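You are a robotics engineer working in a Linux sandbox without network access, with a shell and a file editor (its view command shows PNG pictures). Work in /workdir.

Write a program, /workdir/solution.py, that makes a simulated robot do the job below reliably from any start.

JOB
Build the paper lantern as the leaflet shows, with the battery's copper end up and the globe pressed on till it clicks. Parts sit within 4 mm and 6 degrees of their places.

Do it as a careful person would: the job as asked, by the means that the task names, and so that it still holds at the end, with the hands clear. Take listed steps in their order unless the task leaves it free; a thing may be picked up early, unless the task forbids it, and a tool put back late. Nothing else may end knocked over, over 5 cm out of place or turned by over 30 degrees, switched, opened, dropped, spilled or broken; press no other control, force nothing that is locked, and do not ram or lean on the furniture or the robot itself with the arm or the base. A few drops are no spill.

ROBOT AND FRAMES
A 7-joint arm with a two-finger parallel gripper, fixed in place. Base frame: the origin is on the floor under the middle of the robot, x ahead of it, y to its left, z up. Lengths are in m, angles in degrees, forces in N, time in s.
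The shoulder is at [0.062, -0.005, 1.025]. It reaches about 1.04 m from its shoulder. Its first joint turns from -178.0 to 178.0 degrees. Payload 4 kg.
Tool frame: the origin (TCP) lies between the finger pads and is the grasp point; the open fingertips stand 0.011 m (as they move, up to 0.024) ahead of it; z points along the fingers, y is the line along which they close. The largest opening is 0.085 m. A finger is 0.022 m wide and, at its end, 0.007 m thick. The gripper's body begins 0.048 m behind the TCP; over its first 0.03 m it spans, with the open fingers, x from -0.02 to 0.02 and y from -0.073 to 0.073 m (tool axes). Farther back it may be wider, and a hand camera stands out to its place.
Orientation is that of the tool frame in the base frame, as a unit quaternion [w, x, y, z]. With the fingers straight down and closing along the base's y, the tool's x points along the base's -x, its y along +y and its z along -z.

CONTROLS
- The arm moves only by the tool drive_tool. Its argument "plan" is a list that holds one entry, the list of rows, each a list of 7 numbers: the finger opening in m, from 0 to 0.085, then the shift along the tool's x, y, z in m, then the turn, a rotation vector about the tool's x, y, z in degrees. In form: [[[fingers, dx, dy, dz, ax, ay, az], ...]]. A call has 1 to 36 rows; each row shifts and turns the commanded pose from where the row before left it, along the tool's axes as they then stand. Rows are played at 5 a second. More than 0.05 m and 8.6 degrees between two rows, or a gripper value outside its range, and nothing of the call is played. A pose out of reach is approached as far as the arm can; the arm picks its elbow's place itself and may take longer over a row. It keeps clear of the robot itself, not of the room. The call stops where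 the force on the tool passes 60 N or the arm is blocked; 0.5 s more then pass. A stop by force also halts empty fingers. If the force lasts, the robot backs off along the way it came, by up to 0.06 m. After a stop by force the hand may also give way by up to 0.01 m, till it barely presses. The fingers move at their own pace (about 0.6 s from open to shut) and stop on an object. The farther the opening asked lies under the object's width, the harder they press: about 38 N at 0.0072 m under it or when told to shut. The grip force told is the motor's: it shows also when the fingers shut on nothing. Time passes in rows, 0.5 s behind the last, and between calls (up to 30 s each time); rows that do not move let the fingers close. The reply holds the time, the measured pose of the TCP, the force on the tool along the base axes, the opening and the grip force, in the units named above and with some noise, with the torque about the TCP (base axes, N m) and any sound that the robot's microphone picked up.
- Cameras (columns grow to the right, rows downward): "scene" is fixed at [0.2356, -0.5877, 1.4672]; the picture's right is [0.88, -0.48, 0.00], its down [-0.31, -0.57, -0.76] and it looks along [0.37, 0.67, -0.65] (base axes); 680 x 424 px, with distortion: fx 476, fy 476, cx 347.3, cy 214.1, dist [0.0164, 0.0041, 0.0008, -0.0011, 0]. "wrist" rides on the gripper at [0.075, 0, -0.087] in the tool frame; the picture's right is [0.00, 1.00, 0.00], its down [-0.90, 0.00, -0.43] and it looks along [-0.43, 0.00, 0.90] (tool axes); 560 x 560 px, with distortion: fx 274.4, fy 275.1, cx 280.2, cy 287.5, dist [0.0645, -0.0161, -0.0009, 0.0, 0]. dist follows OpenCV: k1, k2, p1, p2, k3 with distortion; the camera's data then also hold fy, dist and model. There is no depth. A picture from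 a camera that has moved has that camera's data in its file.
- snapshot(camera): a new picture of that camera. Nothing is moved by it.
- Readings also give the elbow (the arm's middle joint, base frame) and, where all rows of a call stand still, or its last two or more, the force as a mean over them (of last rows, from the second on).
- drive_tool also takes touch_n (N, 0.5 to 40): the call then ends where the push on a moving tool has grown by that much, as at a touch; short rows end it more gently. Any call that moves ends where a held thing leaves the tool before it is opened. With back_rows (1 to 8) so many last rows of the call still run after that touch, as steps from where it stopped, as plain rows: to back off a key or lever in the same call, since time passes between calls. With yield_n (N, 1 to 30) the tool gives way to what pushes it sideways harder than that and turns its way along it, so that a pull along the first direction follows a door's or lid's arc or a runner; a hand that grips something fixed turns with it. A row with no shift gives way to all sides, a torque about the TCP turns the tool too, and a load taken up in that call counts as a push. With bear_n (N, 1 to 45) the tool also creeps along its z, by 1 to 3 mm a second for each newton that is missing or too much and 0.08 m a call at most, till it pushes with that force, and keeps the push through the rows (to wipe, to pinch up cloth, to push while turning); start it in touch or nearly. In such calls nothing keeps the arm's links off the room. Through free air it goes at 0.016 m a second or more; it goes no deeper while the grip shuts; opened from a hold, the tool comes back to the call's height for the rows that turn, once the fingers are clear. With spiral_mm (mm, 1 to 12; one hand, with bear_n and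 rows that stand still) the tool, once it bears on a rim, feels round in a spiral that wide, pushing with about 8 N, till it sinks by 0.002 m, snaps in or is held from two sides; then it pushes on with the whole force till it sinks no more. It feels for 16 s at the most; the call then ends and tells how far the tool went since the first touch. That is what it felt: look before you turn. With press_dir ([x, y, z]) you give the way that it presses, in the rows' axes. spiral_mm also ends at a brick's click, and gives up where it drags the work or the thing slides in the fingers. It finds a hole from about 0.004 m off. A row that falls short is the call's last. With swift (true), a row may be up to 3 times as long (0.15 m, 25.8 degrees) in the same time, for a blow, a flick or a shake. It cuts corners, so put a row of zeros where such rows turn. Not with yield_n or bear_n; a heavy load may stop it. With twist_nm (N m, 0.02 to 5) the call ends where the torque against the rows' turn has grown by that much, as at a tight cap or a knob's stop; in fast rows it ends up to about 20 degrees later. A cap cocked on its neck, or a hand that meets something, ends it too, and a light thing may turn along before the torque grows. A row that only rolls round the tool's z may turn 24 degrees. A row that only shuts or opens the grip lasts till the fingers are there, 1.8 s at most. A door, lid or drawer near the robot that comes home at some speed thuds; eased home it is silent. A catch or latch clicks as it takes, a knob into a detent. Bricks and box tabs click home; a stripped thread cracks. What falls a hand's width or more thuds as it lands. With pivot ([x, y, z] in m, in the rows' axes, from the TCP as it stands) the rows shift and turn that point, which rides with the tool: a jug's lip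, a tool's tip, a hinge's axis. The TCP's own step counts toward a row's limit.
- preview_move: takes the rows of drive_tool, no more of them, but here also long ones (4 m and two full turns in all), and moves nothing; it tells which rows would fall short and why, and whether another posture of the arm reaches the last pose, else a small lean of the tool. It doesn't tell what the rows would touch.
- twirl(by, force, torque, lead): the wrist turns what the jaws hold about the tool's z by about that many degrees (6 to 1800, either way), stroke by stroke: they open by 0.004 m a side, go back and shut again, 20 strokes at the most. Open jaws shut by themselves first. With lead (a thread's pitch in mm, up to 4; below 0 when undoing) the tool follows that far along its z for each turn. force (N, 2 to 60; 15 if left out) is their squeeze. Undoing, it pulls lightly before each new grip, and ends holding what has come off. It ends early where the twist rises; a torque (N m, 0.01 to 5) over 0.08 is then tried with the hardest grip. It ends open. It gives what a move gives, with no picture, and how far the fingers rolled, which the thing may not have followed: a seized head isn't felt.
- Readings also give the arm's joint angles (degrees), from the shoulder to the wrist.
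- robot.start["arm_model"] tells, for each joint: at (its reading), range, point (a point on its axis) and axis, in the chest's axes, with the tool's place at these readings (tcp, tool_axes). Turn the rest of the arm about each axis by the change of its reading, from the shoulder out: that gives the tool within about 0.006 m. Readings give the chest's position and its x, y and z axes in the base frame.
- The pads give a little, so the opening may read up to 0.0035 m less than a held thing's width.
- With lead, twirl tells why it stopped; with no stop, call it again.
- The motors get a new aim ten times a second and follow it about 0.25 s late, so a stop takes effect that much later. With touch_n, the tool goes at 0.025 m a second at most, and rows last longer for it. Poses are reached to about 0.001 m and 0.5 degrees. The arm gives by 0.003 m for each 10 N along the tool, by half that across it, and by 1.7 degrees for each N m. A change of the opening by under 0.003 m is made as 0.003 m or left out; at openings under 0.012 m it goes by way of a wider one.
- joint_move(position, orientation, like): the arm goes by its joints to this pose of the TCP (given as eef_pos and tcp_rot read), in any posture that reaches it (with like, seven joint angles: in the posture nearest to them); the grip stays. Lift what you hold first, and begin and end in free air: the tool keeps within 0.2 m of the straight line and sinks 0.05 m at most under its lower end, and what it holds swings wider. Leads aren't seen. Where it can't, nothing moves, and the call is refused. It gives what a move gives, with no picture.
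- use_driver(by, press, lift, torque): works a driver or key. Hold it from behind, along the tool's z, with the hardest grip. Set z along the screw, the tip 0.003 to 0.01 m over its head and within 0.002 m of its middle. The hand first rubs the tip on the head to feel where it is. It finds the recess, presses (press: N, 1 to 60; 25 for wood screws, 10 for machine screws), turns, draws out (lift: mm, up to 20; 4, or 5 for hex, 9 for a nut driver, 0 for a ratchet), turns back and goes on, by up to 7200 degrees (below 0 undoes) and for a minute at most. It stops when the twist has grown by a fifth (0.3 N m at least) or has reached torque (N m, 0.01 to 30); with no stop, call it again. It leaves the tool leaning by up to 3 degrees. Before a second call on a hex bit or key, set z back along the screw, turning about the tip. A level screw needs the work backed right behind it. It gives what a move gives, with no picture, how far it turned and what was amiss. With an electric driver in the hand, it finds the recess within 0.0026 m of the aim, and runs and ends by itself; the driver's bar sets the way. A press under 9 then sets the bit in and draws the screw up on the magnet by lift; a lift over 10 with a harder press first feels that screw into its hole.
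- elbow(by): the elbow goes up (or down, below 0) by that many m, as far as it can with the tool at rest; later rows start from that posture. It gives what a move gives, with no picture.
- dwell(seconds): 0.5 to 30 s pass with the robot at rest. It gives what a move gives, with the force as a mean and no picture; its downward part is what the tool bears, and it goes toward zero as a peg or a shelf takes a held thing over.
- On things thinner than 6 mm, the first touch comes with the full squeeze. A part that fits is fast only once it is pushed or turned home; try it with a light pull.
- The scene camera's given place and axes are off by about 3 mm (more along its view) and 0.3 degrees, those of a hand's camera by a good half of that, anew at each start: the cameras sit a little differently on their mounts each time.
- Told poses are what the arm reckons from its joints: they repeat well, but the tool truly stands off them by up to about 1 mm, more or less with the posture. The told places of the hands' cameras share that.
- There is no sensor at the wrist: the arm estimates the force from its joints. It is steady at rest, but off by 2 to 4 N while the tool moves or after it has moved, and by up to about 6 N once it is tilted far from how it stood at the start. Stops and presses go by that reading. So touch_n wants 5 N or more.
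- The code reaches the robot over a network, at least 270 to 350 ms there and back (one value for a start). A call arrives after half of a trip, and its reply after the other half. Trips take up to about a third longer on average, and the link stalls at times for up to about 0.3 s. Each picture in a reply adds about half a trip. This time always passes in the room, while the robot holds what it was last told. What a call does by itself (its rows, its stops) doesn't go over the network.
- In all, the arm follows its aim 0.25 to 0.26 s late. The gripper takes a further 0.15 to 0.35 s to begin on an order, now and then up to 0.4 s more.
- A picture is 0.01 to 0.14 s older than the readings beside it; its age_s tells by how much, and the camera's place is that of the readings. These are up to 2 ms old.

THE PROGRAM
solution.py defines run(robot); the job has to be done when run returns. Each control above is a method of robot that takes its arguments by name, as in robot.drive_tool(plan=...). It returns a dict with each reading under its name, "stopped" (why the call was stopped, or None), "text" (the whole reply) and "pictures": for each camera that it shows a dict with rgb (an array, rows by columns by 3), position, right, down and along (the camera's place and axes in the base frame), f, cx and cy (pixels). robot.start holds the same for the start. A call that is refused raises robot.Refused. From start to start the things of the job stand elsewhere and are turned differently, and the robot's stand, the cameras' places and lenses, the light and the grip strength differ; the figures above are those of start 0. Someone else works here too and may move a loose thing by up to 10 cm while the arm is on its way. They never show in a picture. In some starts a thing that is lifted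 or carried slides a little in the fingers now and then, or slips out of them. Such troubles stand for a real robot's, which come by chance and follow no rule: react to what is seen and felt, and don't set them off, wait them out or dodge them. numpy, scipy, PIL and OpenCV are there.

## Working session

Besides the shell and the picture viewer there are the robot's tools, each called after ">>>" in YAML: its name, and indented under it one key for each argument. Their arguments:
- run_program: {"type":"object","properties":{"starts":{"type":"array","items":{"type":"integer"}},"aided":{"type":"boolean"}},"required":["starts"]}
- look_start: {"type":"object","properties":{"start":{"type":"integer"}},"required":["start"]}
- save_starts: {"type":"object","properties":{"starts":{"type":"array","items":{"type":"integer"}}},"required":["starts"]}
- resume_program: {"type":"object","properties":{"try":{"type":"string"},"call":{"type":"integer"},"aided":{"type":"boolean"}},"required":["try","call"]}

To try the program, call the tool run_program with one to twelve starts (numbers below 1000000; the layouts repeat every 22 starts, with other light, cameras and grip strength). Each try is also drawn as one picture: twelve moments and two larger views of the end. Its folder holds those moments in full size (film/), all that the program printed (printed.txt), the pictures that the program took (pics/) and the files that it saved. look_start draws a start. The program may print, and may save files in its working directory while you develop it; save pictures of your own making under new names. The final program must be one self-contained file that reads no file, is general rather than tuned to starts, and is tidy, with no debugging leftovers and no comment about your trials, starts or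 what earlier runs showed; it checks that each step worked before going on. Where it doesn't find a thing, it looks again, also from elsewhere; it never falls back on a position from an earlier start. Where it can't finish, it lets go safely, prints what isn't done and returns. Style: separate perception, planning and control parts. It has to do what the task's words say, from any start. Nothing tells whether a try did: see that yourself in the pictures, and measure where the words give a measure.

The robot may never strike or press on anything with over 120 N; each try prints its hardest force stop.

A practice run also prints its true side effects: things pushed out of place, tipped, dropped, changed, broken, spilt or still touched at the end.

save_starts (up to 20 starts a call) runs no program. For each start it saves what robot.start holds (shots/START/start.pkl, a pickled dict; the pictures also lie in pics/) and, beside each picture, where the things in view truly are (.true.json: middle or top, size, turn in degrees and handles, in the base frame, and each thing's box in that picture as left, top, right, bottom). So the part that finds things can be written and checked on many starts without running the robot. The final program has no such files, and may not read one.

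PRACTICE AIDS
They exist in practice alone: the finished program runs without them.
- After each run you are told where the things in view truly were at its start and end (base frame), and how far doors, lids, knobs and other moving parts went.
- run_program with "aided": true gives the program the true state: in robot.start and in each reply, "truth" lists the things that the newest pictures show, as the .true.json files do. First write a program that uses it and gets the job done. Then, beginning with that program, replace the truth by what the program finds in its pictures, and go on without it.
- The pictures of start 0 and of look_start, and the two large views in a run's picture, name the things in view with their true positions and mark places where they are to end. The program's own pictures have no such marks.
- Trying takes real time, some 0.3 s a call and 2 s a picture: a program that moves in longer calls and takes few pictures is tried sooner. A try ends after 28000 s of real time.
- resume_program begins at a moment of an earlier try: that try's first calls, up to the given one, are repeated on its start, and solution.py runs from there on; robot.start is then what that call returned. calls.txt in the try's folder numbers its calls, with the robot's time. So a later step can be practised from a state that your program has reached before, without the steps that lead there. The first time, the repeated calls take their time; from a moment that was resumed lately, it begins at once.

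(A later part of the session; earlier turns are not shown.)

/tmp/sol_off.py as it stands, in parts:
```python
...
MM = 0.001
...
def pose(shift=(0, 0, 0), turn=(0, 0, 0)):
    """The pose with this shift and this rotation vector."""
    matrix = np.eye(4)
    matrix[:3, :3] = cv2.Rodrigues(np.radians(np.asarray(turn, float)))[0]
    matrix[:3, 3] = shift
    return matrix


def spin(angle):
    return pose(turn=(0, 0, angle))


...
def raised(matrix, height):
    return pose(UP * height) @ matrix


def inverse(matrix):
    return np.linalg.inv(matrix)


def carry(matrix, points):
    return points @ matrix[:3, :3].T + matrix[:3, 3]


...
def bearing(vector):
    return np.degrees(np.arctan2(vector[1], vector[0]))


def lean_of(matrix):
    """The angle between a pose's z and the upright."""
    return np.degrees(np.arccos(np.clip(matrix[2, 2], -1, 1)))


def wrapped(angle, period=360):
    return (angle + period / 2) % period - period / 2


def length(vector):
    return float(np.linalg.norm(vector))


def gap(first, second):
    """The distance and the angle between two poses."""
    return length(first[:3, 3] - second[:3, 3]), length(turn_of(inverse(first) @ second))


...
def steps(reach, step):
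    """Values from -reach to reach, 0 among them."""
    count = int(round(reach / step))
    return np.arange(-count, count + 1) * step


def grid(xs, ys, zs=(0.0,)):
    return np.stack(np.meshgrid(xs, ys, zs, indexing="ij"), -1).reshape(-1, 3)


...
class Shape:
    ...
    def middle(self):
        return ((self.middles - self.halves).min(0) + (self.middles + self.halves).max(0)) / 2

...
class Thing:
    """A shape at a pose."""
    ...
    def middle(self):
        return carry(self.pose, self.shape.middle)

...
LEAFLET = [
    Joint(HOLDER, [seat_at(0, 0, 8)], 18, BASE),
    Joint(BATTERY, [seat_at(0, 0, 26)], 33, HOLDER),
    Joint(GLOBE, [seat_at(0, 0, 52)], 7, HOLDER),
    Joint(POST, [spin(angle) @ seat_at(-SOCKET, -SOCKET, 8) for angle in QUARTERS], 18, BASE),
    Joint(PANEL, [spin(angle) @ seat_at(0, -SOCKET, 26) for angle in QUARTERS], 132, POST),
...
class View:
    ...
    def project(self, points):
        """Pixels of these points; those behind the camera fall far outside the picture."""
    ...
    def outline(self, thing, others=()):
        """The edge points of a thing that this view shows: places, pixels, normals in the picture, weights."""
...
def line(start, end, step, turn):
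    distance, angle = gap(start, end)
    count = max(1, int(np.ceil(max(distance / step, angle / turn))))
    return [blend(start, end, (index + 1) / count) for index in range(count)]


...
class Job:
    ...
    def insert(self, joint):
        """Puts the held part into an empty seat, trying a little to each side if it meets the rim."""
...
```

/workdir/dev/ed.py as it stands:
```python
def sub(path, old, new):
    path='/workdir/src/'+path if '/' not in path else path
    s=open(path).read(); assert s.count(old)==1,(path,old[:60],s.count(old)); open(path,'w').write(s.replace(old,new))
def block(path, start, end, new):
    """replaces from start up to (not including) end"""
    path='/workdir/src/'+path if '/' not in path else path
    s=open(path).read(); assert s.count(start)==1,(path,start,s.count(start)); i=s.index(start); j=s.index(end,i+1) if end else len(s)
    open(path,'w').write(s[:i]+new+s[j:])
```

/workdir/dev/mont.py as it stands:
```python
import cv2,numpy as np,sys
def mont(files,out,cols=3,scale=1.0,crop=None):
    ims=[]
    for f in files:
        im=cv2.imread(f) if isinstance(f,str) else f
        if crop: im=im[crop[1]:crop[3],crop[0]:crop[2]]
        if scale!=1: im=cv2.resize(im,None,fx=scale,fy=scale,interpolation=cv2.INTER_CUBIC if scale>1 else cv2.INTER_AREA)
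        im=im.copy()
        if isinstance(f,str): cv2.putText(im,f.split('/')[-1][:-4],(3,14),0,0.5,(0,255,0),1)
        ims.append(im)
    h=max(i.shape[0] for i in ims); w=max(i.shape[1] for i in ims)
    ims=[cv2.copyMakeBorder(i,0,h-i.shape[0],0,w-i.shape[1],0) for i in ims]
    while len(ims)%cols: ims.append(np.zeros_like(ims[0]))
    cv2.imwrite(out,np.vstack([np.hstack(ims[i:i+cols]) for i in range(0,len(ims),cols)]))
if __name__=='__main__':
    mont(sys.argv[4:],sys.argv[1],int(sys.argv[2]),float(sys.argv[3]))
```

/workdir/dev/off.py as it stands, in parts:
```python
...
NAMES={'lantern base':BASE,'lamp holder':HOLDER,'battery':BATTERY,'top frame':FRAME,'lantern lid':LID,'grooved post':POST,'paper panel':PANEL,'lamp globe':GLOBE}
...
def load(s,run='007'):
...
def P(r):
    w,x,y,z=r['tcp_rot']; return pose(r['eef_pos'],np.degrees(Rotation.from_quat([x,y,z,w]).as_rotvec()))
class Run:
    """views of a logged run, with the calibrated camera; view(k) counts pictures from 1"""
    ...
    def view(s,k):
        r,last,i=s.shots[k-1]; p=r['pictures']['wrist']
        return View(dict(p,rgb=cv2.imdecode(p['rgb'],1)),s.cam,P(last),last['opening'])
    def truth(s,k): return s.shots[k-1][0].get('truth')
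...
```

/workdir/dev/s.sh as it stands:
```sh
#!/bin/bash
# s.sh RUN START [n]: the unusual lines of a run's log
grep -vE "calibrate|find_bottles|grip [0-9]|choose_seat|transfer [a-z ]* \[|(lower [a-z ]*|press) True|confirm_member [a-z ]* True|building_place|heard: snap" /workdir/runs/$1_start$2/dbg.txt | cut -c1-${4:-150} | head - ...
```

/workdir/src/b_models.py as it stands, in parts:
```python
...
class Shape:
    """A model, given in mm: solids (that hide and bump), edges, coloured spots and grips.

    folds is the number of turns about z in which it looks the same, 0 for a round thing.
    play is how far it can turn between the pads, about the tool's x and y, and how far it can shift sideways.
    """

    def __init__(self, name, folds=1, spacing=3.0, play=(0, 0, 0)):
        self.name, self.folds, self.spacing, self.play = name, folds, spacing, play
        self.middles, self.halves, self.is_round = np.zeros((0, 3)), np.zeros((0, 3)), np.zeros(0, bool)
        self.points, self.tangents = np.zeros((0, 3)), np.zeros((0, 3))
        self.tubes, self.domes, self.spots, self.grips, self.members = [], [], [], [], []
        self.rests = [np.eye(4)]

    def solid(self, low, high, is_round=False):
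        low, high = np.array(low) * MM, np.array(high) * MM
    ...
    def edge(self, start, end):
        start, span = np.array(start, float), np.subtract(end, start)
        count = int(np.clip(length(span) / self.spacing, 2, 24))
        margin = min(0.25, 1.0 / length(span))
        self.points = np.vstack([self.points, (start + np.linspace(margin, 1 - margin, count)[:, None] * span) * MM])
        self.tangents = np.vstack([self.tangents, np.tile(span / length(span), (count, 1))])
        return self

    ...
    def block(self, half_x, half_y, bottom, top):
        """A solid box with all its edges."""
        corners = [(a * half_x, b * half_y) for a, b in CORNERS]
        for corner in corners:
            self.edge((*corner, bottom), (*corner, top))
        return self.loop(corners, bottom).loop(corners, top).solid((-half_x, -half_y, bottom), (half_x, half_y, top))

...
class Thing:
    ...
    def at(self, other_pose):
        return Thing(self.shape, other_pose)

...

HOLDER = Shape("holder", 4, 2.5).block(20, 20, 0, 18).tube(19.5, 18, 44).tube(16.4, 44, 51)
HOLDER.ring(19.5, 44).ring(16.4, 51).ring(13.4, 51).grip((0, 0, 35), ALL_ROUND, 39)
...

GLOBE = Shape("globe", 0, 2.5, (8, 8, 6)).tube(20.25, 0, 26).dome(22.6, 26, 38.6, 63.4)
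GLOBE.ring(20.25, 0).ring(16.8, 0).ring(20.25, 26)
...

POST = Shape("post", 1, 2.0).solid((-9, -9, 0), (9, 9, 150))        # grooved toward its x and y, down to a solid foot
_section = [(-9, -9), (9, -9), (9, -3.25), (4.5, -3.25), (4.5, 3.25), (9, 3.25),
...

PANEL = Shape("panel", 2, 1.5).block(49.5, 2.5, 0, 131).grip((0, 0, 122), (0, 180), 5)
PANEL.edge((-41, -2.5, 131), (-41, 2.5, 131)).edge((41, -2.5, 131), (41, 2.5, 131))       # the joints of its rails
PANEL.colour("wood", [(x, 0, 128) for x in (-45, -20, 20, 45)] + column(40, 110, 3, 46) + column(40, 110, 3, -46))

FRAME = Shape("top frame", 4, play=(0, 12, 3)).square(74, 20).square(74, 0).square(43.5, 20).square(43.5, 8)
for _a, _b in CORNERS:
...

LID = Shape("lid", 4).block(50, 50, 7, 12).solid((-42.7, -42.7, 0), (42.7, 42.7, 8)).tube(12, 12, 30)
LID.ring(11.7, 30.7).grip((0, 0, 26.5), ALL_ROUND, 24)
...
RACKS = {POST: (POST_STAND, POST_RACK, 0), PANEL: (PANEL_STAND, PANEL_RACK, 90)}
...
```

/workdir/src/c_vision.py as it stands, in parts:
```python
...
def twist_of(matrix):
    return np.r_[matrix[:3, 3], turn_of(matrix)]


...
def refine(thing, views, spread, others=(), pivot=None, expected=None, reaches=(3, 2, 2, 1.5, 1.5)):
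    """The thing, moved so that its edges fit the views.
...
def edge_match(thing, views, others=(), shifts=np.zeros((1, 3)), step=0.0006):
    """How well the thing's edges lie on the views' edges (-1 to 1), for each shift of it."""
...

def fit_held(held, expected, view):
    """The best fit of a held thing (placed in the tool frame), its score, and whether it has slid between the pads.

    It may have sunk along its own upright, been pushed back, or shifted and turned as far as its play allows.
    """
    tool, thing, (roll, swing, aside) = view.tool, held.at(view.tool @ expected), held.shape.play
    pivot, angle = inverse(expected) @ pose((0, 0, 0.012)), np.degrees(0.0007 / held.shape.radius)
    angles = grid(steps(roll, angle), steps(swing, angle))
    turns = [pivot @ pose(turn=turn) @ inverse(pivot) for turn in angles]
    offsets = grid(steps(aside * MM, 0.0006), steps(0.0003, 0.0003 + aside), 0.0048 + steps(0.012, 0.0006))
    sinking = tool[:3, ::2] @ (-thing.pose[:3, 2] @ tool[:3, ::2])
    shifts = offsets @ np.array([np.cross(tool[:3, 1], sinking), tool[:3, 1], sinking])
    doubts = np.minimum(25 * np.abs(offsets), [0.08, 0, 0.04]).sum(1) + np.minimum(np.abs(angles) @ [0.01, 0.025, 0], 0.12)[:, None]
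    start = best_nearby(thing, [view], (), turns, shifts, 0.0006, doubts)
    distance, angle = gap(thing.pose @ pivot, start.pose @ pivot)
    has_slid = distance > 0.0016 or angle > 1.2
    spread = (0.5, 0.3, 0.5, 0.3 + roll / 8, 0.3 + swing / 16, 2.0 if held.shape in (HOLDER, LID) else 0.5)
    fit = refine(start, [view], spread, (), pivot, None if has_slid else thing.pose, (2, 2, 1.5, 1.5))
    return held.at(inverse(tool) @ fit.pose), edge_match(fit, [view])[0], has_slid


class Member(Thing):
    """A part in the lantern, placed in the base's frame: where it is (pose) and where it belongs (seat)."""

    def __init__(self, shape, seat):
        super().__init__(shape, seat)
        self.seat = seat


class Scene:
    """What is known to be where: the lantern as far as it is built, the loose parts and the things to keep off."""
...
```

```bash
cd /workdir && ls runs | tail -30; ls runs/017_start26 | head -30; dev/s.sh 017 26 30 170; echo; dev/s.sh 017 25 70 150
```

```text
007_start24
007_start25
007_start26
007_start27
007_start28
007_start29
007_start30
007_start31
007_start32
008_start22
009_start22
010_start22
011_start22
012_start22
012_start23
013_start23
013_start24
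013_start25
013_start26
013_start27
013_start28
014_start26
015_start26
016_start25
017_start23
017_start24
017_start25
017_start26
017_start27
017_start28
calls.txt
dbg.txt
film
film.png
log.pkl
ov_010_base.jpg
ov_011_holder.jpg
ov_012_holder.jpg
ov_013_holder.jpg
ov_014_heldholder.jpg
ov_020_base.jpg
ov_020_battery.jpg
ov_020_globe.jpg
ov_020_lid.jpg
ov_020_panelstand.jpg
ov_020_poststand.jpg
ov_020_topframe.jpg
ov_032_base.jpg
ov_032_battery.jpg
ov_032_globe.jpg
ov_032_lid.jpg
ov_032_panelstand.jpg
ov_032_poststand.jpg
ov_032_topframe.jpg
ov_044_base.jpg
ov_044_battery.jpg
ov_044_globe.jpg
ov_044_lid.jpg
ov_044_panelstand.jpg
ov_044_poststand.jpg
[34 t107 p14]    stop: stopped in row 4: the held thing left the tool; the commanded pose is now the measured one z 0.8848 stopped in row 4: the held thing left the tool;
[34 t107 p14] TROUBLE the holder is not in the fingers
[46 t130 p20] search holder 0.32 [0.607, -0.665, 0.764] lean 0 
[58 t161 p26] search holder 0.31 [0.76, -0.19, 0.764] lean 0 (6s)
[58 t161 p26] TROUBLE the holder is not to be found
[70 t188 p32] search holder 0.26 [0.615, -0.516, 0.764] lean 0 
[82 t217 p38] search holder 0.31 [0.76, -0.19, 0.764] lean 0 (4s)
[82 t217 p38] TROUBLE the holder is not to be found
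[86 t230 p39] jump [ 43.   18.2  -1.7  71.7   4.6  81.1 -25. ] 
[96 t247 p44] search holder 0.24 [0.586, -0.516, 0.764] lean 0 
[108 t277 p50] search holder 0.32 [0.761, -0.19, 0.764] lean 0 (4s)
[108 t277 p50] TROUBLE the holder is not to be found
[120 t303 p56] search holder 0.24 [0.586, -0.516, 0.764] lean 0 (5s)
[132 t338 p62] search holder 0.31 [0.76, -0.19, 0.764] lean 0 (6s)
[132 t338 p62] TROUBLE the holder is not to be found
[138 t356 p64] jump [24.3 19.3 -1.3 80.8 -4.  58.2 11.2] 
[146 t370 p68] search holder 0.27 [0.606, -0.654, 0.764] lean 0 (5s)
[158 t405 p74] search holder 0.31 [0.76, -0.19, 0.764] lean 0 (6s)
[158 t405 p74] TROUBLE the holder is not to be found
[159 t413 p74] end 333 {'base': 0.76, 'holder': 0.74, 'heldholder': 0.73, 'panel stand': 0.62, 'post stand': 0.69, 'top frame': 0.75, 'lid': 0.74, 'globe': 0.72, 'battery

[39 t110 p16] lower holder False at -0.4 0.0 -17.8 -0.0 0.2 0.3 F [1.1 0.5 4.5] 
[44 t119 p17] lower holder False at 0.6 0.3 -18.2 0.2 0.3 -0.3 F [-0.2  2.4  7.1] 
[49 t128 p18] lower holder False at -0.2 0.3 -17.9 -0.0 0.2 0.2 F [0.3 1.8 4.9] 
[54 t137 p19] lower holder False at 0.8 0.4 -18.1 -0.0 0.2 0.2 F [-1.6  2.1  4.9] 
[59 t146 p20] lower holder False at 0.5 0.2 -18.3 0.1 0.0 0.1 F [-1.2  2.2  1.9] 
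[64 t155 p21] lower holder False at -0.0 0.1 -18.3 -0.1 0.2 -0.3 F [-0.9  3.4  5.8] 
[69 t164 p22] lower holder False at -0.1 -0.0 -17.8 0.0 -0.0 -0.2 F [-0.7  3.5  4.4] 
[74 t173 p23] lower holder False at 0.9 0.4 -18.3 0.1 0.1 0.1 F [-2.3  2.1  6.5] 
[79 t183 p24] lower holder False at 0.3 -0.0 -18.3 0.0 0.0 0.1 F [0.8 1.4 5.9] 
[84 t192 p25] lower holder False at 0.3 0.6 -18.2 0.1 0.2 -0.4 F [0.3 1.5 6.6] 
[89 t201 p26] lower holder False at 0.3 0.5 -18.2 -0.2 0.1 -0.1 F [-0.1  2.6  4.8] 
[94 t210 p27] lower holder False at 0.8 1.0 -18.2 0.0 -0.0 -0.1 F [-1.   1.1  6.3] 
[99 t219 p28] lower holder False at 0.5 0.6 -18.3 -0.0 0.2 -0.3 F [-1.1  3.7  4.7] 
[104 t229 p29] lower holder False at 0.5 0.3 -18.3 0.0 -0.0 -0.0 F [-1.7  2.1  7.1] 
[109 t238 p30] lower holder False at 0.4 0.4 -18.3 -0.1 -0.1 0.4 F [-1.   1.   5.4] 
[114 t247 p31] lower holder False at 0.6 -0.5 -18.4 0.1 0.1 0.2 F [-1.2  1.3  7.9] 
[121 t259 p33] lower holder False at 0.5 0.5 -18.4 0.1 -0.2 0.2 F [-1.5  0.7  7. ] 
[122 t261 p33] TROUBLE the holder does not go in
[155 t336 p46] fit_held holder 0.58 by -0.2 0.1 5.3 0.0 0.0 -0.2 SLID 
[162 t349 p48] lower holder False at 1.2 0.1 -18.4 0.2 0.2 0.3 F [-1.9  2.2  4.6] 
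[167 t358 p49] lower holder False at 0.9 0.0 -18.2 0.0 0.5 0.2 F [1.6 2.5 4.8] 
[172 t367 p50] lower holder False at 0.2 0.3 -18.4 -0.1 0.4 -0.0 F [1.6 1.9 6.4] 
[177 t376 p51] lower holder False at 0.9 0.8 -18.1 0.0 0.1 -0.3 F [-0.5  2.3  5.1] 
[182 t385 p52] lower holder False at 0.8 1.0 -18.3 0.1 0.6 0.5 F [-0.7  2.   5.2] 
[187 t394 p53] lower holder False at 0.2 0.3 -18.3 -0.1 0.3 -0.0 F [0.1 1.8 5.9] 
[192 t403 p54] lower holder False at 0.7 -0.0 -18.2 0.1 0.6 -0.0 F [-1.1  1.6  7.1] 
[197 t413 p55] lower holder False at 0.6 0.5 -18.5 -0.1 0.3 -0.1 F [-0.1  0.6  5.3] 
[202 t422 p56] lower holder False at 0.2 0.2 -18.0 -0.2 0.3 0.0 F [-1.4  3.   5.3] 
[207 t431 p57] lower holder False at -0.4 0.3 -18.0 0.5 0.0 -0.2 F [-2.   3.4  4.5] 
[212 t440 p58] lower holder False at 0.9 0.8 -18.1 -0.2 0.3 -0.3 F [-1.3  1.4  5. ] 
[217 t449 p59] lower holder False at 0.7 0.0 -18.2 0.1 0.3 0.3 F [-1.7  0.8  7. ] 
[222 t458 p60] lower holder False at 1.2 0.5 -18.4 0.0 0.1 0.0 F [-1.6  0.6  6.2] 
[227 t467 p61] lower holder False at 0.8 -0.1 -18.3 0.2 -0.2 0.1 F [-1.7 -0.2  4.5] 
[232 t477 p62] lower holder False at 0.4 0.3 -18.3 -0.1 0.5 0.2 F [-2.2  0.9  6.6] 
[237 t486 p63] lower holder False at 0.4 0.5 -18.2 -0.1 0.1 -0.4 F [-0.8  1.   5.2] 
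[244 t497 p65] lower holder False at 0.6 0.4 -18.0 0.1 0.2 0.4 F [-1.2  3.6  5.8] 
[245 t500 p65] TROUBLE the holder does not go in
[265 t552 p73] fit_resting holder 0.61 moved 0.3 -2.0 0.1 0.0 -0.0 -0.0 
[283 t586 p79] lower holder False at 0.7 0.7 -18.3 0.2 0.4 -0.1 F [-1.1  3.6  6.3] 
[288 t595 p80] lower holder False at 0.4 -0.1 -18.6 0.1 -0.1 0.0 F [-0.4  2.3  5.9] 
[293 t604 p81] lower holder False at -0.4 0.7 -18.3 -0.3 0.1 0.2 F [-1.  -0.2  6.4] 
[298 t614 p82] lower holder False at 0.5 0.5 -18.5 0.1 0.1 -0.1 F [-0.2  1.8  7.2] 
[303 t623 p83] lower holder False at 0.1 0.3 -18.7 -0.0 0.3 0.1 F [-1.7  1.8  6.4] 
[308 t632 p84] lower holder False at 1.0 0.4 -18.4 0.0 0.1 0.5 F [-1.2  1.   5.3] 
[313 t641 p85] lower holder False at 0.2 0.3 -18.5 -0.1 -0.2 0.3 F [-0.4  3.3  1.2] 
[318 t650 p86] lower holder False at 0.1 -0.2 -18.6 0.3 0.1 -0.4 F [-1.9  1.   5.7] 
[323 t660 p87] lower holder False at -0.2 0.5 -18.5 -0.3 -0.1 -0.1 F [-0.3  3.9  6.4] 
[328 t669 p88] lower holder False at 0.3 0.2 -18.6 0.2 0.0 -0.1 F [0.  2.5 5.4] 
[333 t678 p89] lower holder False at 0.6 0.7 -18.3 0.0 0.1 0.1 F [1.1 2.6 7. ] 
[338 t687 p90] lower holder False at 0.1 1.2 -18.7 0.2 0.1 0.1 F [-0.2  1.6  5.6] 
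[343 t696 p91] lower holder False at 0.7 0.5 -18.6 0.1 -0.0 -0.0 F [-0.9  1.7  6.4] 
[348 t706 p92] lower holder False at 0.2 1.0 -18.7 0.3 0.1 -0.3 F [-0.7  2.5  0.3] 
[353 t714 p93] lower holder False at 0.9 0.5 -18.4 -0.0 -0.0 -0.1 F [-0.6  2.9  7.5] 
[358 t723 p94] lower holder False at -0.0 0.5 -18.6 0.0 0.2 0.1 F [0.2 2.  7.2] 
[363 t733 p95] lower holder False at 0.1 -0.0 -18.8 -0.1 -0.1 0.1 F [-1.3  2.   5.9] 
[364 t735 p95] TROUBLE the holder does not go in
[389 t796 p105] fit_resting holder 0.10 moved 0.1 -11.1 -0.0 0.0 0.0 6.9 
[389 t796 p105] TROUBLE the holder is no longer where it was
[399 t817 p109] jump [-17.6  13.6   0.5  87.9   5.   58.8 -13.5] 
[403 t824 p111] fit_resting holder 0.02 moved -0.0 0.3 0.0 -0.0 -0.0 -0.0 
[403 t824 p111] search holder 0.63 [0.538, 0.175, 0.765] lean 0 
[440 t906 p122]    stop: stopped in row 12: the held thing left the tool; the commanded pose is now the measured one z 0.977 heard: thud stopped in ro
[440 t906 p122] TROUBLE the battery is not in the fingers
[452 t929 p128] search battery 0.29 [1.002, 0.238, 0.764] lean 0 
[464 t960 p134] search battery 0.27 [0.967, 0.245, 0.764] lean 0 
[464 t960 p134] TROUBLE the battery is not to be found
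[468 t971 p135] jump [ 43.1  18.9  -1.5  71.    4.8  81.4 -25.2] 
[478 t988 p140] search battery 0.27 [1.002, 0.238, 0.764] lean 0 
[490 t1019 p146] search battery 0.24 [0.989, 0.249, 0.764] lean 0 
[490 t1019 p146] TROUBLE the battery is not to be found
```

View /workdir/start0/pics/000_scene.png

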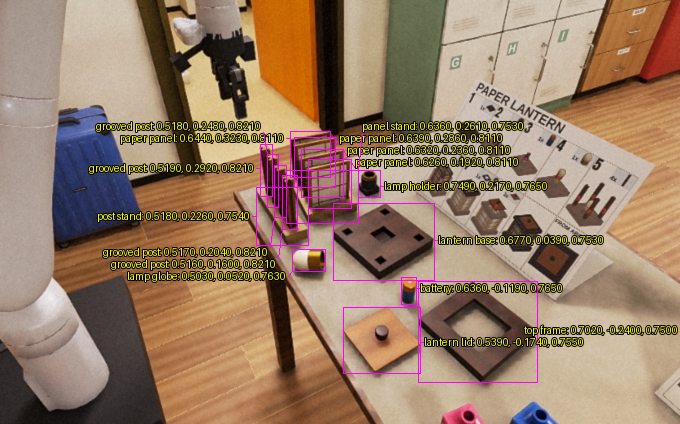

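```bash
cd /workdir/runs/017_start25 && ls ov_*heldholder* | head -8 | tr '\n' ' '; python3 ../../dev/mont.py /tmp/m.png 4 0.8 ov_014_heldholder.jpg ov_015_heldholder.jpg ov_016_heldholder.jpg ov_046_heldholder.jpg ../017_start24/ov_014_heldholder.jpg ../017_start27/ov_014_heldholder.jpg ../017_start28/ov_014_heldholder.jpg ../017_start23/ov_014_heldholder.jpg; cd /workdir; python3 - <<'E'
exec(open('/workdir/dev/off.py').read())
R=Run('017_start25')
print([t for t in R.truth(14) if t['name']=='lamp holder'])
for k in (11,12,13,14,15,16,17,18):
    t=[t for t in R.truth(k) if t['name']=='lamp holder']; v=R.view(k)
    print(k,t[0]['yaw'] if t else None, t[0].get('tilt') if t else None, round(bearing(v.tool[:,1])+90,1))
E
```

```text
ov_014_heldholder.jpg ov_015_heldholder.jpg ov_016_heldholder.jpg ov_017_heldholder.jpg ov_018_heldholder.jpg ov_019_heldholder.jpg ov_020_heldholder.jpg ov_021_heldholder.jpg [{'name': 'lamp holder', 'centre': [0.56, 0.108, 0.795], 'size': [0.04, 0.04, 0.051], 'yaw': 136.0, 'tilt': 0, 'foot_top_z': [0.769, 0.821]}]
11 136.0 0 91.6
12 136.0 0 91.6
13 136.0 0 92.1
14 136.0 0 92.1
15 74.0 1 29.6
16 69.0 0 30.2
17 69.0 1 30.2
18 69.0 0 30.7[ WARN:0@0.038] global loadsave.cpp:275 findDecoder imread_('../017_start23/ov_014_heldholder.jpg'): can't open/read file: check file path/integrity
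Traceback (most recent call last):
  File "/workdir/runs/017_start25/../../dev/mont.py", line 16, in <module>
    mont(sys.argv[4:],sys.argv[1],int(sys.argv[2]),float(sys.argv[3]))
    ~~~~^^^^^^^^^^^^^^^^^^^^^^^^^^^^^^^^^^^^^^^^^^^^^^^^^^^^^^^^^^^^^^
  File "/workdir/runs/017_start25/../../dev/mont.py", line 7, in mont
    if scale!=1: im=cv2.resize(im,None,fx=scale,fy=scale,interpolation=cv2.INTER_CUBIC if scale>1 else cv2.INTER_AREA)
                    ~~~~~~~~~~^^^^^^^^^^^^^^^^^^^^^^^^^^^^^^^^^^^^^^^^^^^^^^^^^^^^^^^^^^^^^^^^^^^^^^^^^^^^^^^^^^^^^^^^
cv2.error: OpenCV(4.12.0) /io/opencv/modules/imgproc/src/resize.cpp:4208: error: (-215:Assertion failed) !ssize.empty() in function 'resize'
```

View /tmp/m.png

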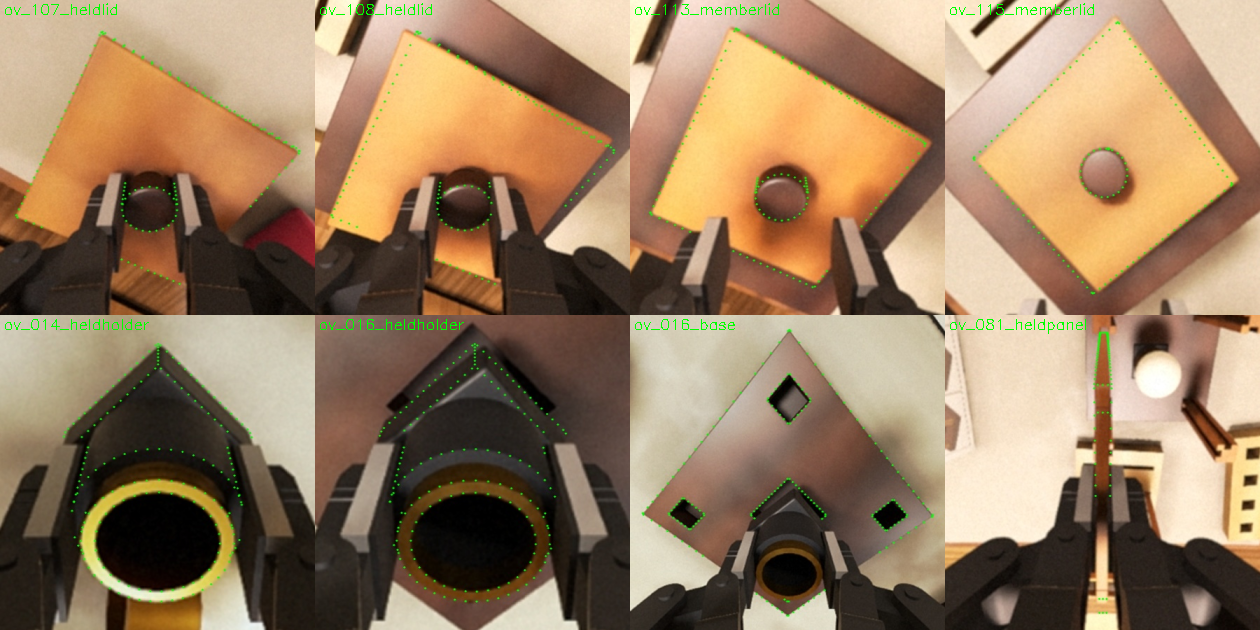

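```bash
cd /workdir; cat > dev/t21.py <<'E'
exec(open('/workdir/dev/off.py').read())
# true motion of held parts in the tool frame between pictures of one carry
SH={j.shape.name:j.shape for j in LEAFLET}; TN={v:k for k,v in NAMES.items()}
for run in sys.argv[1:]:
    d=pickle.load(open(f'/workdir/runs/{run}/log.pkl','rb')); shots=[]; last=d['start']
    for n,kw,r in d['calls']:
        if n=='snapshot': shots.append((r,last))
        elif not isinstance(r,str): last=r
    prev=None
    for k,name,e,f,sc,sl in d['held'] or []:
        r,last=shots[k-1]; T=P(last); w=Thing(SH[name],T@f)
        t=min([t for t in r.get('truth') or [] if t['name']==TN[SH[name]]],key=lambda t:length(t['centre']-w.middle),default=None)
        if t is None or length(t['centre']-w.middle)>0.03: continue
        loc=carry(inverse(T),np.array(t['centre']))*1e3; yaw=t['yaw']-bearing(T[:,1]); cur=(k,name,loc,yaw,t.get('tilt'))
        if prev and prev[1]==name and k-prev[0]==1:
            dl=loc-prev[2]; dy=wrapped(yaw-prev[3],90) if SH[name].folds else 0
            if length(dl)>2.2 or abs(dy)>2.2 or (name!='globe' and abs((cur[4] or 0)-(prev[4] or 0))>1.5): print(run,k,name,dl.round(1),f'yaw {dy:.1f} tilt {prev[4]}->{cur[4]}','seen' if sl else '')
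        prev=cur
E
python3 dev/t21.py 013_start23 013_start24 013_start25 013_start26 013_start27 013_start28 017_start23 017_start24 017_start25 017_start26 017_start27 017_start28 2>&1 | cut -c1-120 | head -70
```

```text
013_start23 47 post [0.5 0.2 0.3] yaw 0.0 tilt 0->2 
013_start23 65 post [-0.8  1.8  0.4] yaw -0.1 tilt 2->10 seen
013_start23 66 post [0.4 0.6 0.5] yaw 0.6 tilt 10->22 
013_start23 68 post [-0.  -0.5  0.4] yaw -0.6 tilt 22->20 
013_start23 69 post [-0.1 -0.5 -0.3] yaw -0.1 tilt 20->0 
013_start23 70 post [ 0.1 -0.  -0.4] yaw 0.7 tilt 0->5 
013_start23 71 post [ 0.8 -0.3 -0.2] yaw -0.4 tilt 5->0 
013_start23 107 panel [-0.2  0.3  3. ] yaw 0.5 tilt 0->0 
013_start25 29 globe [ 0.2  0.7 -4. ] yaw 0.0 tilt 0->8 seen
013_start25 68 panel [-0.   0.9  0.6] yaw 0.4 tilt 0->2 seen
013_start25 70 panel [-0.6 -0.6 -1.3] yaw -0.5 tilt 2->0 
013_start25 75 panel [-0.3 -0.4  0.2] yaw 0.1 tilt 0->3 
013_start25 76 panel [-0.7 -0.2  5.8] yaw 0.5 tilt 3->3 
013_start25 81 panel [ 3.5 -0.6  3.8] yaw 0.6 tilt 3->8 
013_start25 85 panel [2.6 0.6 0.5] yaw -0.4 tilt 9->12 
013_start25 96 panel [ 0.1  0.3 -0.9] yaw 0.0 tilt 16->13 
013_start25 97 panel [-0.7 -0.3  0.7] yaw -0.5 tilt 13->24 
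013_start25 99 panel [-0.1 -0.1 -1. ] yaw 0.1 tilt 25->22 
013_start25 100 panel [ 0.3 -0.4  0.2] yaw 0.1 tilt 22->3 
013_start25 102 panel [0.5 0.3 0.2] yaw -0.6 tilt 2->17 
013_start25 118 panel [1.4 0.  2.3] yaw 0.4 tilt 19->19 
013_start25 119 panel [ 0.6  0.  -0.5] yaw 0.4 tilt 19->21 
013_start25 120 panel [-2.2  0.4  3.2] yaw -0.4 tilt 21->14 
013_start25 121 panel [-0.1 -0.8  0.4] yaw 0.3 tilt 14->25 
013_start25 123 panel [-0.1 -0.3 -0.8] yaw 0.1 tilt 25->23 
013_start25 124 panel [0.1 0.1 0.9] yaw 0.2 tilt 23->3 
013_start25 126 panel [-0.2  0.7  0.1] yaw -0.1 tilt 2->17 
013_start25 144 panel [-0.1  0.1 -0.5] yaw 0.6 tilt 17->14 
013_start25 145 panel [ 0.4 -0.3  1.1] yaw -0.4 tilt 14->26 
013_start25 148 panel [-0.3  0.5 -0.1] yaw -0.2 tilt 24->4 
013_start25 149 panel [-0.3 -0.3  0.3] yaw 0.1 tilt 4->2 
013_start25 150 panel [ 0.7  0.  -0.6] yaw -0.1 tilt 2->18 
013_start26 26 globe [ 0.3  0.5 -4.9] yaw 0.0 tilt 6->6 seen
013_start26 34 post [0.8 0.2 0.1] yaw -0.0 tilt 0->2 
013_start26 36 post [ 0.4 -0.1  0.1] yaw -0.2 tilt 2->4 seen
013_start26 44 post [-0.6 -0.   0.1] yaw 0.1 tilt 5->0 
013_start26 51 post [ 1.4  0.5 -0.4] yaw 0.2 tilt 10->22 
013_start26 53 post [-2.   0.1  1.1] yaw -0.0 tilt 22->19 
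013_start26 54 post [0.2 1.2 0.1] yaw 0.5 tilt 19->1 
013_start26 55 post [ 0.  -1.1 -0.6] yaw -0.6 tilt 1->6 
013_start26 56 post [-0.3  0.1  0.6] yaw 0.2 tilt 6->9 seen
013_start26 57 post [ 0.3  0.3 -0.2] yaw -0.1 tilt 9->21 
013_start26 59 post [-0.1  0.9 -0. ] yaw 0.4 tilt 21->19 seen
013_start26 60 post [-0.5 -0.2  0.2] yaw -0.0 tilt 19->1 
013_start26 61 post [ 0.8 -0.2 -0.6] yaw -0.2 tilt 1->6 
013_start26 62 post [-0.2  0.   0.3] yaw -0.1 tilt 6->9 
013_start26 63 post [-0.3  0.4  0.4] yaw 0.3 tilt 9->21 
013_start26 65 post [-0.  -0.9  0.5] yaw 0.2 tilt 21->19 
013_start26 66 post [-0.3  1.  -1. ] yaw -0.4 tilt 19->1 
013_start26 67 post [-0.  -0.3  1. ] yaw 0.4 tilt 1->6 
017_start23 47 globe [ 2.6 -1.  -0.1] yaw 0.0 tilt 0->0 
017_start23 101 top frame [-2.2  0.1  5.8] yaw 0.4 tilt 0->1 seen
017_start23 108 lid [2.7 0.7 0.8] yaw 2.9 tilt 0->2 seen
017_start25 16 holder [-0.3 -0.4 -0.5] yaw -5.6 tilt 1->0 
017_start25 34 holder [-0.1  0.3 -0.1] yaw 0.5 tilt 0->10 
017_start25 35 holder [ 0.3  0.  -0.5] yaw 2.3 tilt 10->22 
017_start25 37 holder [-0.5  0.4  0.5] yaw -0.5 tilt 22->20 
017_start25 38 holder [ 0.6 -0.4  0.2] yaw -1.3 tilt 20->0 
017_start25 39 holder [ 0.1  0.  -0. ] yaw -0.2 tilt 0->5 
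017_start25 40 holder [-0.8  0.  -0.1] yaw -0.1 tilt 5->0 
017_start25 46 holder [0.1 0.1 4.3] yaw -2.3 tilt 0->1 seen
017_start25 66 holder [ 0.9 -0.1 -0.9] yaw 1.1 tilt 1->9 
017_start25 67 holder [-0.4  0.3  0.7] yaw 1.5 tilt 9->21 
017_start25 69 holder [-2.4  0.3  1.1] yaw -1.6 tilt 21->15 
017_start25 70 holder [ 0.3 -0.2 -0.4] yaw -1.0 tilt 15->5 
017_start25 71 holder [-0.2 -0.2  0.3] yaw 0.7 tilt 5->9 
017_start25 72 holder [-0.4 -0.5 -0.2] yaw -0.1 tilt 9->4 
017_start25 96 holder [0.  0.1 0.1] yaw 0.7 tilt 0->10 
017_start25 97 holder [ 0.7  0.2 -0.1] yaw 1.6 tilt 10->22 
017_start25 99 holder [ 0.2 -0.3 -0.2] yaw 0.0 tilt 22->20 
```

```bash
cd /workdir; python3 - <<'E'
import sys; sys.path.insert(0,'dev')
from ed import *
sub('b_models.py','''    play is how far it can turn between the pads, about the tool's x and y, and how far it can shift sideways.
    """

    def __init__(self, name, folds=1, spacing=3.0, play=(0, 0, 0)):''','''    play is how far it can turn between the pads: about the tool's x, the tool's y and its own z.
    """

    def __init__(self, name, folds=1, spacing=3.0, play=(0, 6, 0)):''')
sub('b_models.py','Shape("holder", 4, 2.5)','Shape("holder", 4, 2.5, (0, 6, 12))')
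sub('b_models.py','Shape("globe", 0, 2.5, (8, 8, 6))','Shape("globe", 0, 2.5, (8, 8, 0))')
sub('b_models.py','Shape("post", 1, 2.0)','Shape("post", 1, 2.0, (0, 4, 0))')
sub('b_models.py','Shape("panel", 2, 1.5)','Shape("panel", 2, 1.5, (0, 4, 0))')
sub('b_models.py','play=(0, 12, 3)','play=(0, 12, 0)')
sub('b_models.py','LID = Shape("lid", 4)','LID = Shape("lid", 4, play=(0, 6, 10))')
block('c_vision.py','def fit_held(','class Member(','''def fit_held(held, expected, view):
    """The best fit of a held thing (placed in the tool frame), its score, and whether it has slid between the pads.

    It may have shifted along the pads, most likely downward, and turned as far as its play allows.
    """
    tool, thing, play = view.tool, held.at(view.tool @ expected), np.array(held.shape.play)
    pivot, start = inverse(expected) @ pose((0, 0, 0.012)), thing
    sinking = tool[:3, ::2] @ (-thing.pose[:3, 2] @ tool[:3, ::2])
    ways = np.array([np.cross(tool[:3, 1], sinking), tool[:3, 1], sinking / length(sinking)])
    turn, offset, turn_reach, reach = np.zeros(3), np.array([0, 0, 0.0048]), play, np.array([0.006, 0, 0.012])
    for step in (0.0012, 0.0006):
        angle = np.degrees(step / held.shape.radius)
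        angles = turn + grid(*(steps(most, angle) for most in turn_reach))
        offsets = offset + grid(*(steps(most, step) for most in reach))
        turns = [pivot @ pose(turn=(roll, swing, 0)) @ inverse(pivot) @ spin(twist) for roll, swing, twist in angles]
        doubts = (np.minimum(25 * np.abs(offsets), [0.08, 0, 0.04]).sum(1)
                  + np.minimum(np.abs(angles) @ [0.01, 0.025, 0.005], 0.12)[:, None])
        scores = np.array([edge_match(thing.at(thing.pose @ each), [view], (), offsets @ ways, step) for each in turns]) - doubts
        best = np.unravel_index(scores.argmax(), scores.shape)
        turn, offset, start = angles[best[0]], offsets[best[1]], thing.at(pose(offsets[best[1]] @ ways) @ thing.pose @ turns[best[0]])
        turn_reach, reach = np.minimum(play, angle), np.array([step, step / 2, step])
    stayed = refine(thing, [view], (0.5, 0.3, 0.5, *(0.3 + play[:2] / 16), 0.5 + play[2] / 8), (), pivot, None, (2, 2, 1.5, 1.5))
    slid = refine(start, [view], (0.7, 0.3, 0.7, *(0.3 + play[:2] / 12), 0.5 + play[2] / 8), (), pivot, None, (2, 2, 1.5, 1.5))
    scores = [edge_match(fit, [view])[0] for fit in (stayed, slid)]
    distance, angle = gap(thing.pose @ pivot, slid.pose @ pivot)
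    has_slid = bool((distance > 0.0016 or angle > 1.2) and scores[1] > scores[0] + 0.03)
    return held.at(inverse(tool) @ (stayed, slid)[has_slid].pose), scores[has_slid], has_slid


''')
E
cat > dev/t22.py <<'E'
exec(open('/workdir/dev/off.py').read())
# re-runs fit_held along each carry; prints slides found and errors against the truth
SH={j.shape.name:j.shape for j in LEAFLET}; TN={v:k for k,v in NAMES.items()}
only=sys.argv[1].split(','); stats={}
for run in sys.argv[2:]:
    R=Run(run); prev=None
    for k,name,e,f,sc,sl in R.d['held'] or []:
        if only!=['all'] and name not in only: continue
        same=prev is not None and k-prev[0]==1 and prev[2]==name
        n=n+1 if same else 0
        if same: e=prev[1]
        if n>4: prev=(k,e,name); continue
        v=R.view(k); sh=SH[name]
        t0=time.time(); fit,sc,sl=fit_held(Thing(sh,e),e,v); w=fit.at(v.tool@fit.pose); dt=time.time()-t0
        t=min([t for t in R.truth(k) or [] if t['name']==TN[sh]],key=lambda t:length(t['centre']-w.middle),default=None)
        p=pose((0,0,0.012)); d=twist_of(inverse(p)@fit.pose@inverse(e)@p)*[1e3,1e3,1e3,1,1,1]
        err=(w.middle-R.bias-t['centre'])*1e3@v.tool[:3,:3] if t else np.zeros(3)
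        dy=wrapped(bearing(w.pose[:,0])-t['yaw'],90) if t and sh.folds else 0
        stats.setdefault(name,[]).append((sc,dt,*np.abs(err),abs(dy)))
        if sl or np.abs(err).max()>2.2 or abs(dy)>2 or sc<0.45: print(run,k,name,f'{sc:.2f}',int(sl),d.round(1),'err',err.round(1),f"yaw {dy:.1f} lean {lean_of(w.pose):.1f}/{t and t.get('tilt')}")
        prev=(k,fit.pose if sl or n==0 and sh not in RACKS else e,name)
for k,v in stats.items(): print(k,len(v),np.mean(v,0).round(2))
E
(python3 dev/t22.py all 017_start23 017_start24 017_start25 > /tmp/a.txt 2>&1 &  python3 dev/t22.py all 017_start27 017_start28 013_start23 > /tmp/b.txt 2>&1; wait); cut -c1-150 /tmp/a.txt /tmp/b.txt
```

```text
017_start23 30 battery 0.61 1 [-0.1 -0.1  0.5  0.  -1.4  0. ] err [-0.8  0.7  1. ] yaw 0.0 lean 1.5/0
017_start23 55 post 0.68 1 [-1.1 -0.1  3.1  0.1  0.  -0. ] err [-1.2 -0.4  0.8] yaw 0.0 lean 0.3/0
017_start23 62 post 0.71 1 [-0.1 -0.2  1.8  0.1  0.  -0.1] err [-0.5  0.1  0.7] yaw -0.2 lean 0.5/0
017_start23 82 panel 0.55 1 [-0.   0.  -7.2 -0.   1.1  0. ] err [ 2.6 -0.5 -7.2] yaw 0.2 lean 1.2/0
017_start23 94 panel 0.67 1 [-0.6 -0.5  7.2 -0.   0.1  0.1] err [-0.1 -0.2  1. ] yaw -0.1 lean 0.5/0
017_start23 101 top frame 0.73 1 [-0.5 -0.5  6.  -0.  -0.   0.1] err [-1.2 -0.5  0.6] yaw -0.3 lean 0.4/1
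017_start23 108 lid 0.71 1 [ 2.5 -0.1  0.7  0.   0.2 -2.4] err [-0.3  0.4  0.6] yaw -0.3 lean 0.4/2
017_start25 16 holder 0.72 1 [-0.3  0.1 -0.1 -0.1  0.1  5.7] err [-0.7  0.8  0.5] yaw 0.2 lean 0.1/0
017_start25 45 holder 0.81 1 [ 0.1  0.5  0.3  0.  -0.2  7.3] err [-1.  -0.4 -0.4] yaw -0.4 lean 0.4/0
017_start25 46 holder 0.73 1 [-0.5 -0.   5.3 -0.  -0.4  1.5] err [-1.5  0.4  0.7] yaw 0.3 lean 0.6/1
017_start25 77 holder 0.81 1 [-0.9  0.3  0.1 -0.1 -0.1  9.5] err [-0.8 -0.4 -0.1] yaw -0.8 lean 0.3/0
017_start25 122 battery 0.60 1 [-0.1  0.  -0.1  0.  -1.4  0. ] err [-0.9  0.2  1.1] yaw 0.0 lean 1.3/0
holder 24 [0.72 0.37 0.94 0.47 0.29 0.35]
battery 7 [0.61 0.14 0.63 0.33 0.85 0.  ]
globe 12 [0.65 0.45 0.69 0.35 0.79 0.  ]
post 17 [0.65 0.12 0.55 0.23 0.5  0.24]
panel 10 [0.59 0.13 0.77 0.35 0.99 0.16]
top frame 6 [0.66 0.21 0.8  0.44 0.26 0.19]
lid 7 [0.73 0.54 0.49 0.29 0.99 0.2 ]
013_start23 21 globe 0.55 1 [ 1.  -0.6  0.2  2.2 -0.2  0. ] err [ 2.3 -1.  -0. ] yaw 0.0 lean 0.9/0
013_start23 107 panel 0.56 1 [-0.  -0.  -3.7  0.   0.  -0. ] err [ 0.6 -0.4 -6.8] yaw 0.1 lean 0.6/0
holder 7 [0.7  0.3  0.31 0.44 0.35 0.29]
battery 7 [0.63 0.1  0.29 0.5  0.84 0.  ]
globe 12 [0.66 0.32 0.61 0.44 0.46 0.  ]
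post 24 [0.65 0.1  0.28 0.35 0.39 0.31]
panel 16 [0.61 0.1  0.42 0.44 0.7  0.28]
top frame 6 [0.62 0.16 0.27 0.36 0.44 0.14]
lid 4 [0.75 0.44 0.35 0.22 0.94 0.26]
```

```bash
cd /workdir; cat > dev/t23.py <<'E'
exec(open('/workdir/dev/off.py').read())
# held panel pictures with the true pose drawn beside them
SH={j.shape.name:j.shape for j in LEAFLET}; ims=[]
for a in sys.argv[1:]:
    run,k=a.split(':'); R=Run(run); k=int(k)
    _,name,e,f,sc,sl=[h for h in R.d['held'] if h[0]==k][0]; v=R.view(k)
    th=Thing(SH[name],v.tool@e); t=min([t for t in R.truth(k) if t['name']=='paper panel'],key=lambda t:length(t['centre']-th.middle))
    dz=t['centre'][2]+R.bias[2]-th.middle[2]; print(a,round(dz*1e3,1),180-lean_of(v.tool)); th=th.at(raised(th.pose,round(dz*1e3)/1e3 if abs(dz)>0.0018 else 0))
    uv=v.outline(th)[1]; y0=max(0,int(uv[:,1].min())-20); y1=min(560,int(uv[:,1].max())+25); x0=int(uv[:,0].mean())-30
    k=800/(y1-y0); im=cv2.resize(v.image[y0:y1,x0:x0+60,::-1].astype(np.uint8),(int(60*k),800),interpolation=cv2.INTER_CUBIC)
    for z,xs in ((131,(49.5,41,-41,-49.5)),(0,(49.5,-49.5))):
        for x in xs:
            p=(v.project(carry(th.pose,np.array([[x,0,z]])*MM))[0]-[x0,y0]+0.5)*k
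            cv2.line(im,(0,int(p[1])),(20,int(p[1])),(0,255,0),1)
    ims.append(im)
cv2.imwrite('/tmp/m.png',np.hstack(ims))
E
python3 dev/t23.py 017_start23:81 017_start23:82 017_start23:94 013_start23:107 017_start24:66 017_start27:70 2>&1 | tail -8; grep -h "fit_held\|lower panel" runs/017_start23/dbg.txt | cut -c1-110 | tail -12
```

```text
017_start23:82 -4.8 0.1852372171152865
017_start23:94 -6.2 0.292655403693999
013_start23:107 -8.0 0.41956619697839415
Traceback (most recent call last):
  File "/workdir/dev/t23.py", line 6, in <module>
    _,name,e,f,sc,sl=[h for h in R.d['held'] if h[0]==k][0]; v=R.view(k)
                     ~~~~~~~~~~~~~~~~~~~~~~~~~~~~~~~~~~~^^^
IndexError: list index out of range
[274 t603 p82] fit_held panel 0.48 by -0.0 -0.0 -0.0 0.0 -0.0 -0.0 
[279 t619 p82] lower panel True at -0.1 0.7 -5.2 0.2 0.0 -0.2 F [-0.2 -0.9  4. ] (7s)
[302 t669 p86] lower panel True at 0.3 0.4 -0.3 -0.2 0.1 0.0 F [-1.4  1.4  7.2] (10s)
[323 t715 p90] lower panel True at 1.1 0.4 -0.3 0.3 0.1 -0.1 F [ 1.5 -0.3  0.4] (9s)
[337 t740 p94] fit_held panel 0.57 by 0.0 -0.3 5.4 0.0 0.0 0.0 SLID 
[345 t761 p95] lower panel True at -0.2 0.8 -0.8 -0.5 -0.0 -0.1 F [-1.7  0.5  6.5] (12s)
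[363 t795 p101] fit_held top frame 0.72 by -0.5 -0.0 6.0 -0.0 -0.3 0.0 SLID 
[387 t838 p108] fit_held lid 0.38 by 0.0 0.3 3.6 0.0 0.0 -0.1 SLID 
[389 t841 p109] fit_held lid 0.39 by 0.0 -0.0 0.0 0.0 0.0 -0.0 
[394 t850 p110] fit_held lid 0.40 by 0.0 -0.0 0.0 0.0 0.0 -0.0 
[399 t859 p111] fit_held lid 0.37 by -0.0 -0.0 0.0 0.0 0.0 0.0 
[404 t868 p112] fit_held lid 0.35 by -0.0 -0.0 -0.0 0.0 0.0 -0.1 
```

```bash
cd /workdir; python3 dev/t23.py 017_start23:81 017_start23:82 017_start23:94 013_start23:106 013_start23:107 017_start23:86 2>&1 | tail -8
```

```text
017_start23:81 -0.3 0.19420405321201883
017_start23:82 -4.8 0.1852372171152865
017_start23:94 -6.2 0.292655403693999
013_start23:106 -5.2 0.2704890722314417
013_start23:107 -8.0 0.41956619697839415
017_start23:86 -0.1 0.2788890090115217
```

View /tmp/m.png

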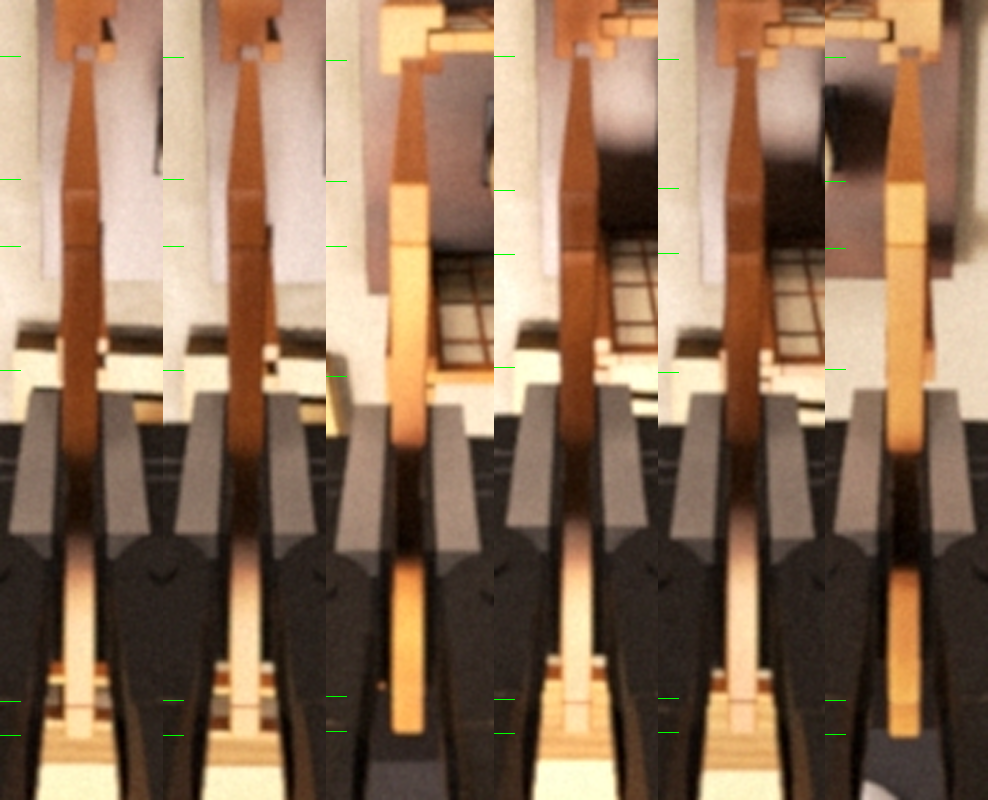

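```bash
cd /workdir; python3 - <<'E'
import sys; sys.path.insert(0,'dev')
from ed import *
sub('b_models.py','''PANEL.edge((-41, -2.5, 131), (-41, 2.5, 131)).edge((41, -2.5, 131), (41, 2.5, 131))       # the joints of its rails
''','''for _x, _z in 2 * [(41.4, 131), (40.6, 131), (49.2, 131), (49.5, 0)]:       # its ends and its rails' joints tell the most
    PANEL.edge((_x, -2.2, _z), (_x, 2.2, _z)).edge((-_x, -2.2, _z), (-_x, 2.2, _z))
''')
sub('c_vision.py','''        doubts = (np.minimum(25 * np.abs(offsets), [0.08, 0, 0.04]).sum(1)
''','''        doubts = (np.minimum(25 * np.abs(offsets), [0.08, 0, 0.04]).sum(1) + 0.04 * (offsets[:, 2] < -0.002)
''')
E
(python3 dev/t22.py panel 017_start23 017_start24 013_start25 013_start24 > /tmp/a.txt 2>&1 &  python3 dev/t22.py panel 017_start27 017_start28 013_start23 013_start27 013_start28 > /tmp/b.txt 2>&1; wait); cut -c1-150 /tmp/a.txt /tmp/b.txt
```

```text
017_start23 81 panel 0.45 0 [-0.2 -0.  -0.1  0.  -0.3 -0.1] err [ 0.5  0.2 -0.4] yaw 0.2 lean 0.3/0
017_start23 82 panel 0.43 0 [-0.2 -0.  -0.1  0.  -0.3 -0.1] err [ 1.1 -0.6 -0.1] yaw 0.3 lean 0.3/0
017_start23 94 panel 0.41 0 [ 0.1 -0.  -0.   0.   0.2 -0. ] err [ 0.7  0.2 -6.2] yaw 0.0 lean 0.6/0
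017_start23 95 panel 0.54 1 [-0.1 -0.   5.5  0.  -0.1 -0.1] err [-0.4  0.7 -1.3] yaw 0.1 lean 0.3/0
013_start25 63 panel 0.61 1 [-1.8  0.5  8.3 -0.   0.2 -0. ] err [-2.7  0.5  8.2] yaw 0.4 lean 0.2/0
013_start25 67 panel 0.58 1 [-1.   0.5  5.8 -0.   0.6 -0. ] err [-0.3  1.5  0.8] yaw 0.2 lean 0.6/0
013_start25 76 panel 0.50 1 [-1.9  0.1 11.9  0.   0.2  0.1] err [-1.4  1.2  6.3] yaw -0.2 lean 3.2/3
013_start25 77 panel 0.57 1 [ 1.   0.1 -6.1  0.   0.2  0. ] err [-0.5  0.8  0.3] yaw -0.3 lean 3.2/3
013_start25 78 panel 0.63 1 [-0.2  0.1  1.3 -0.  -3.3  0. ] err [-4.1  0.4  1. ] yaw 0.1 lean 0.4/3
panel 22 [0.56 0.12 0.84 0.57 1.3  0.21]
013_start23 107 panel 0.54 1 [ 0.1 -0.  -3.7  0.   0.3 -0. ] err [ 1.  -0.4 -6.9] yaw 0.1 lean 0.3/0
panel 16 [0.58 0.14 0.41 0.44 0.7  0.28]
```

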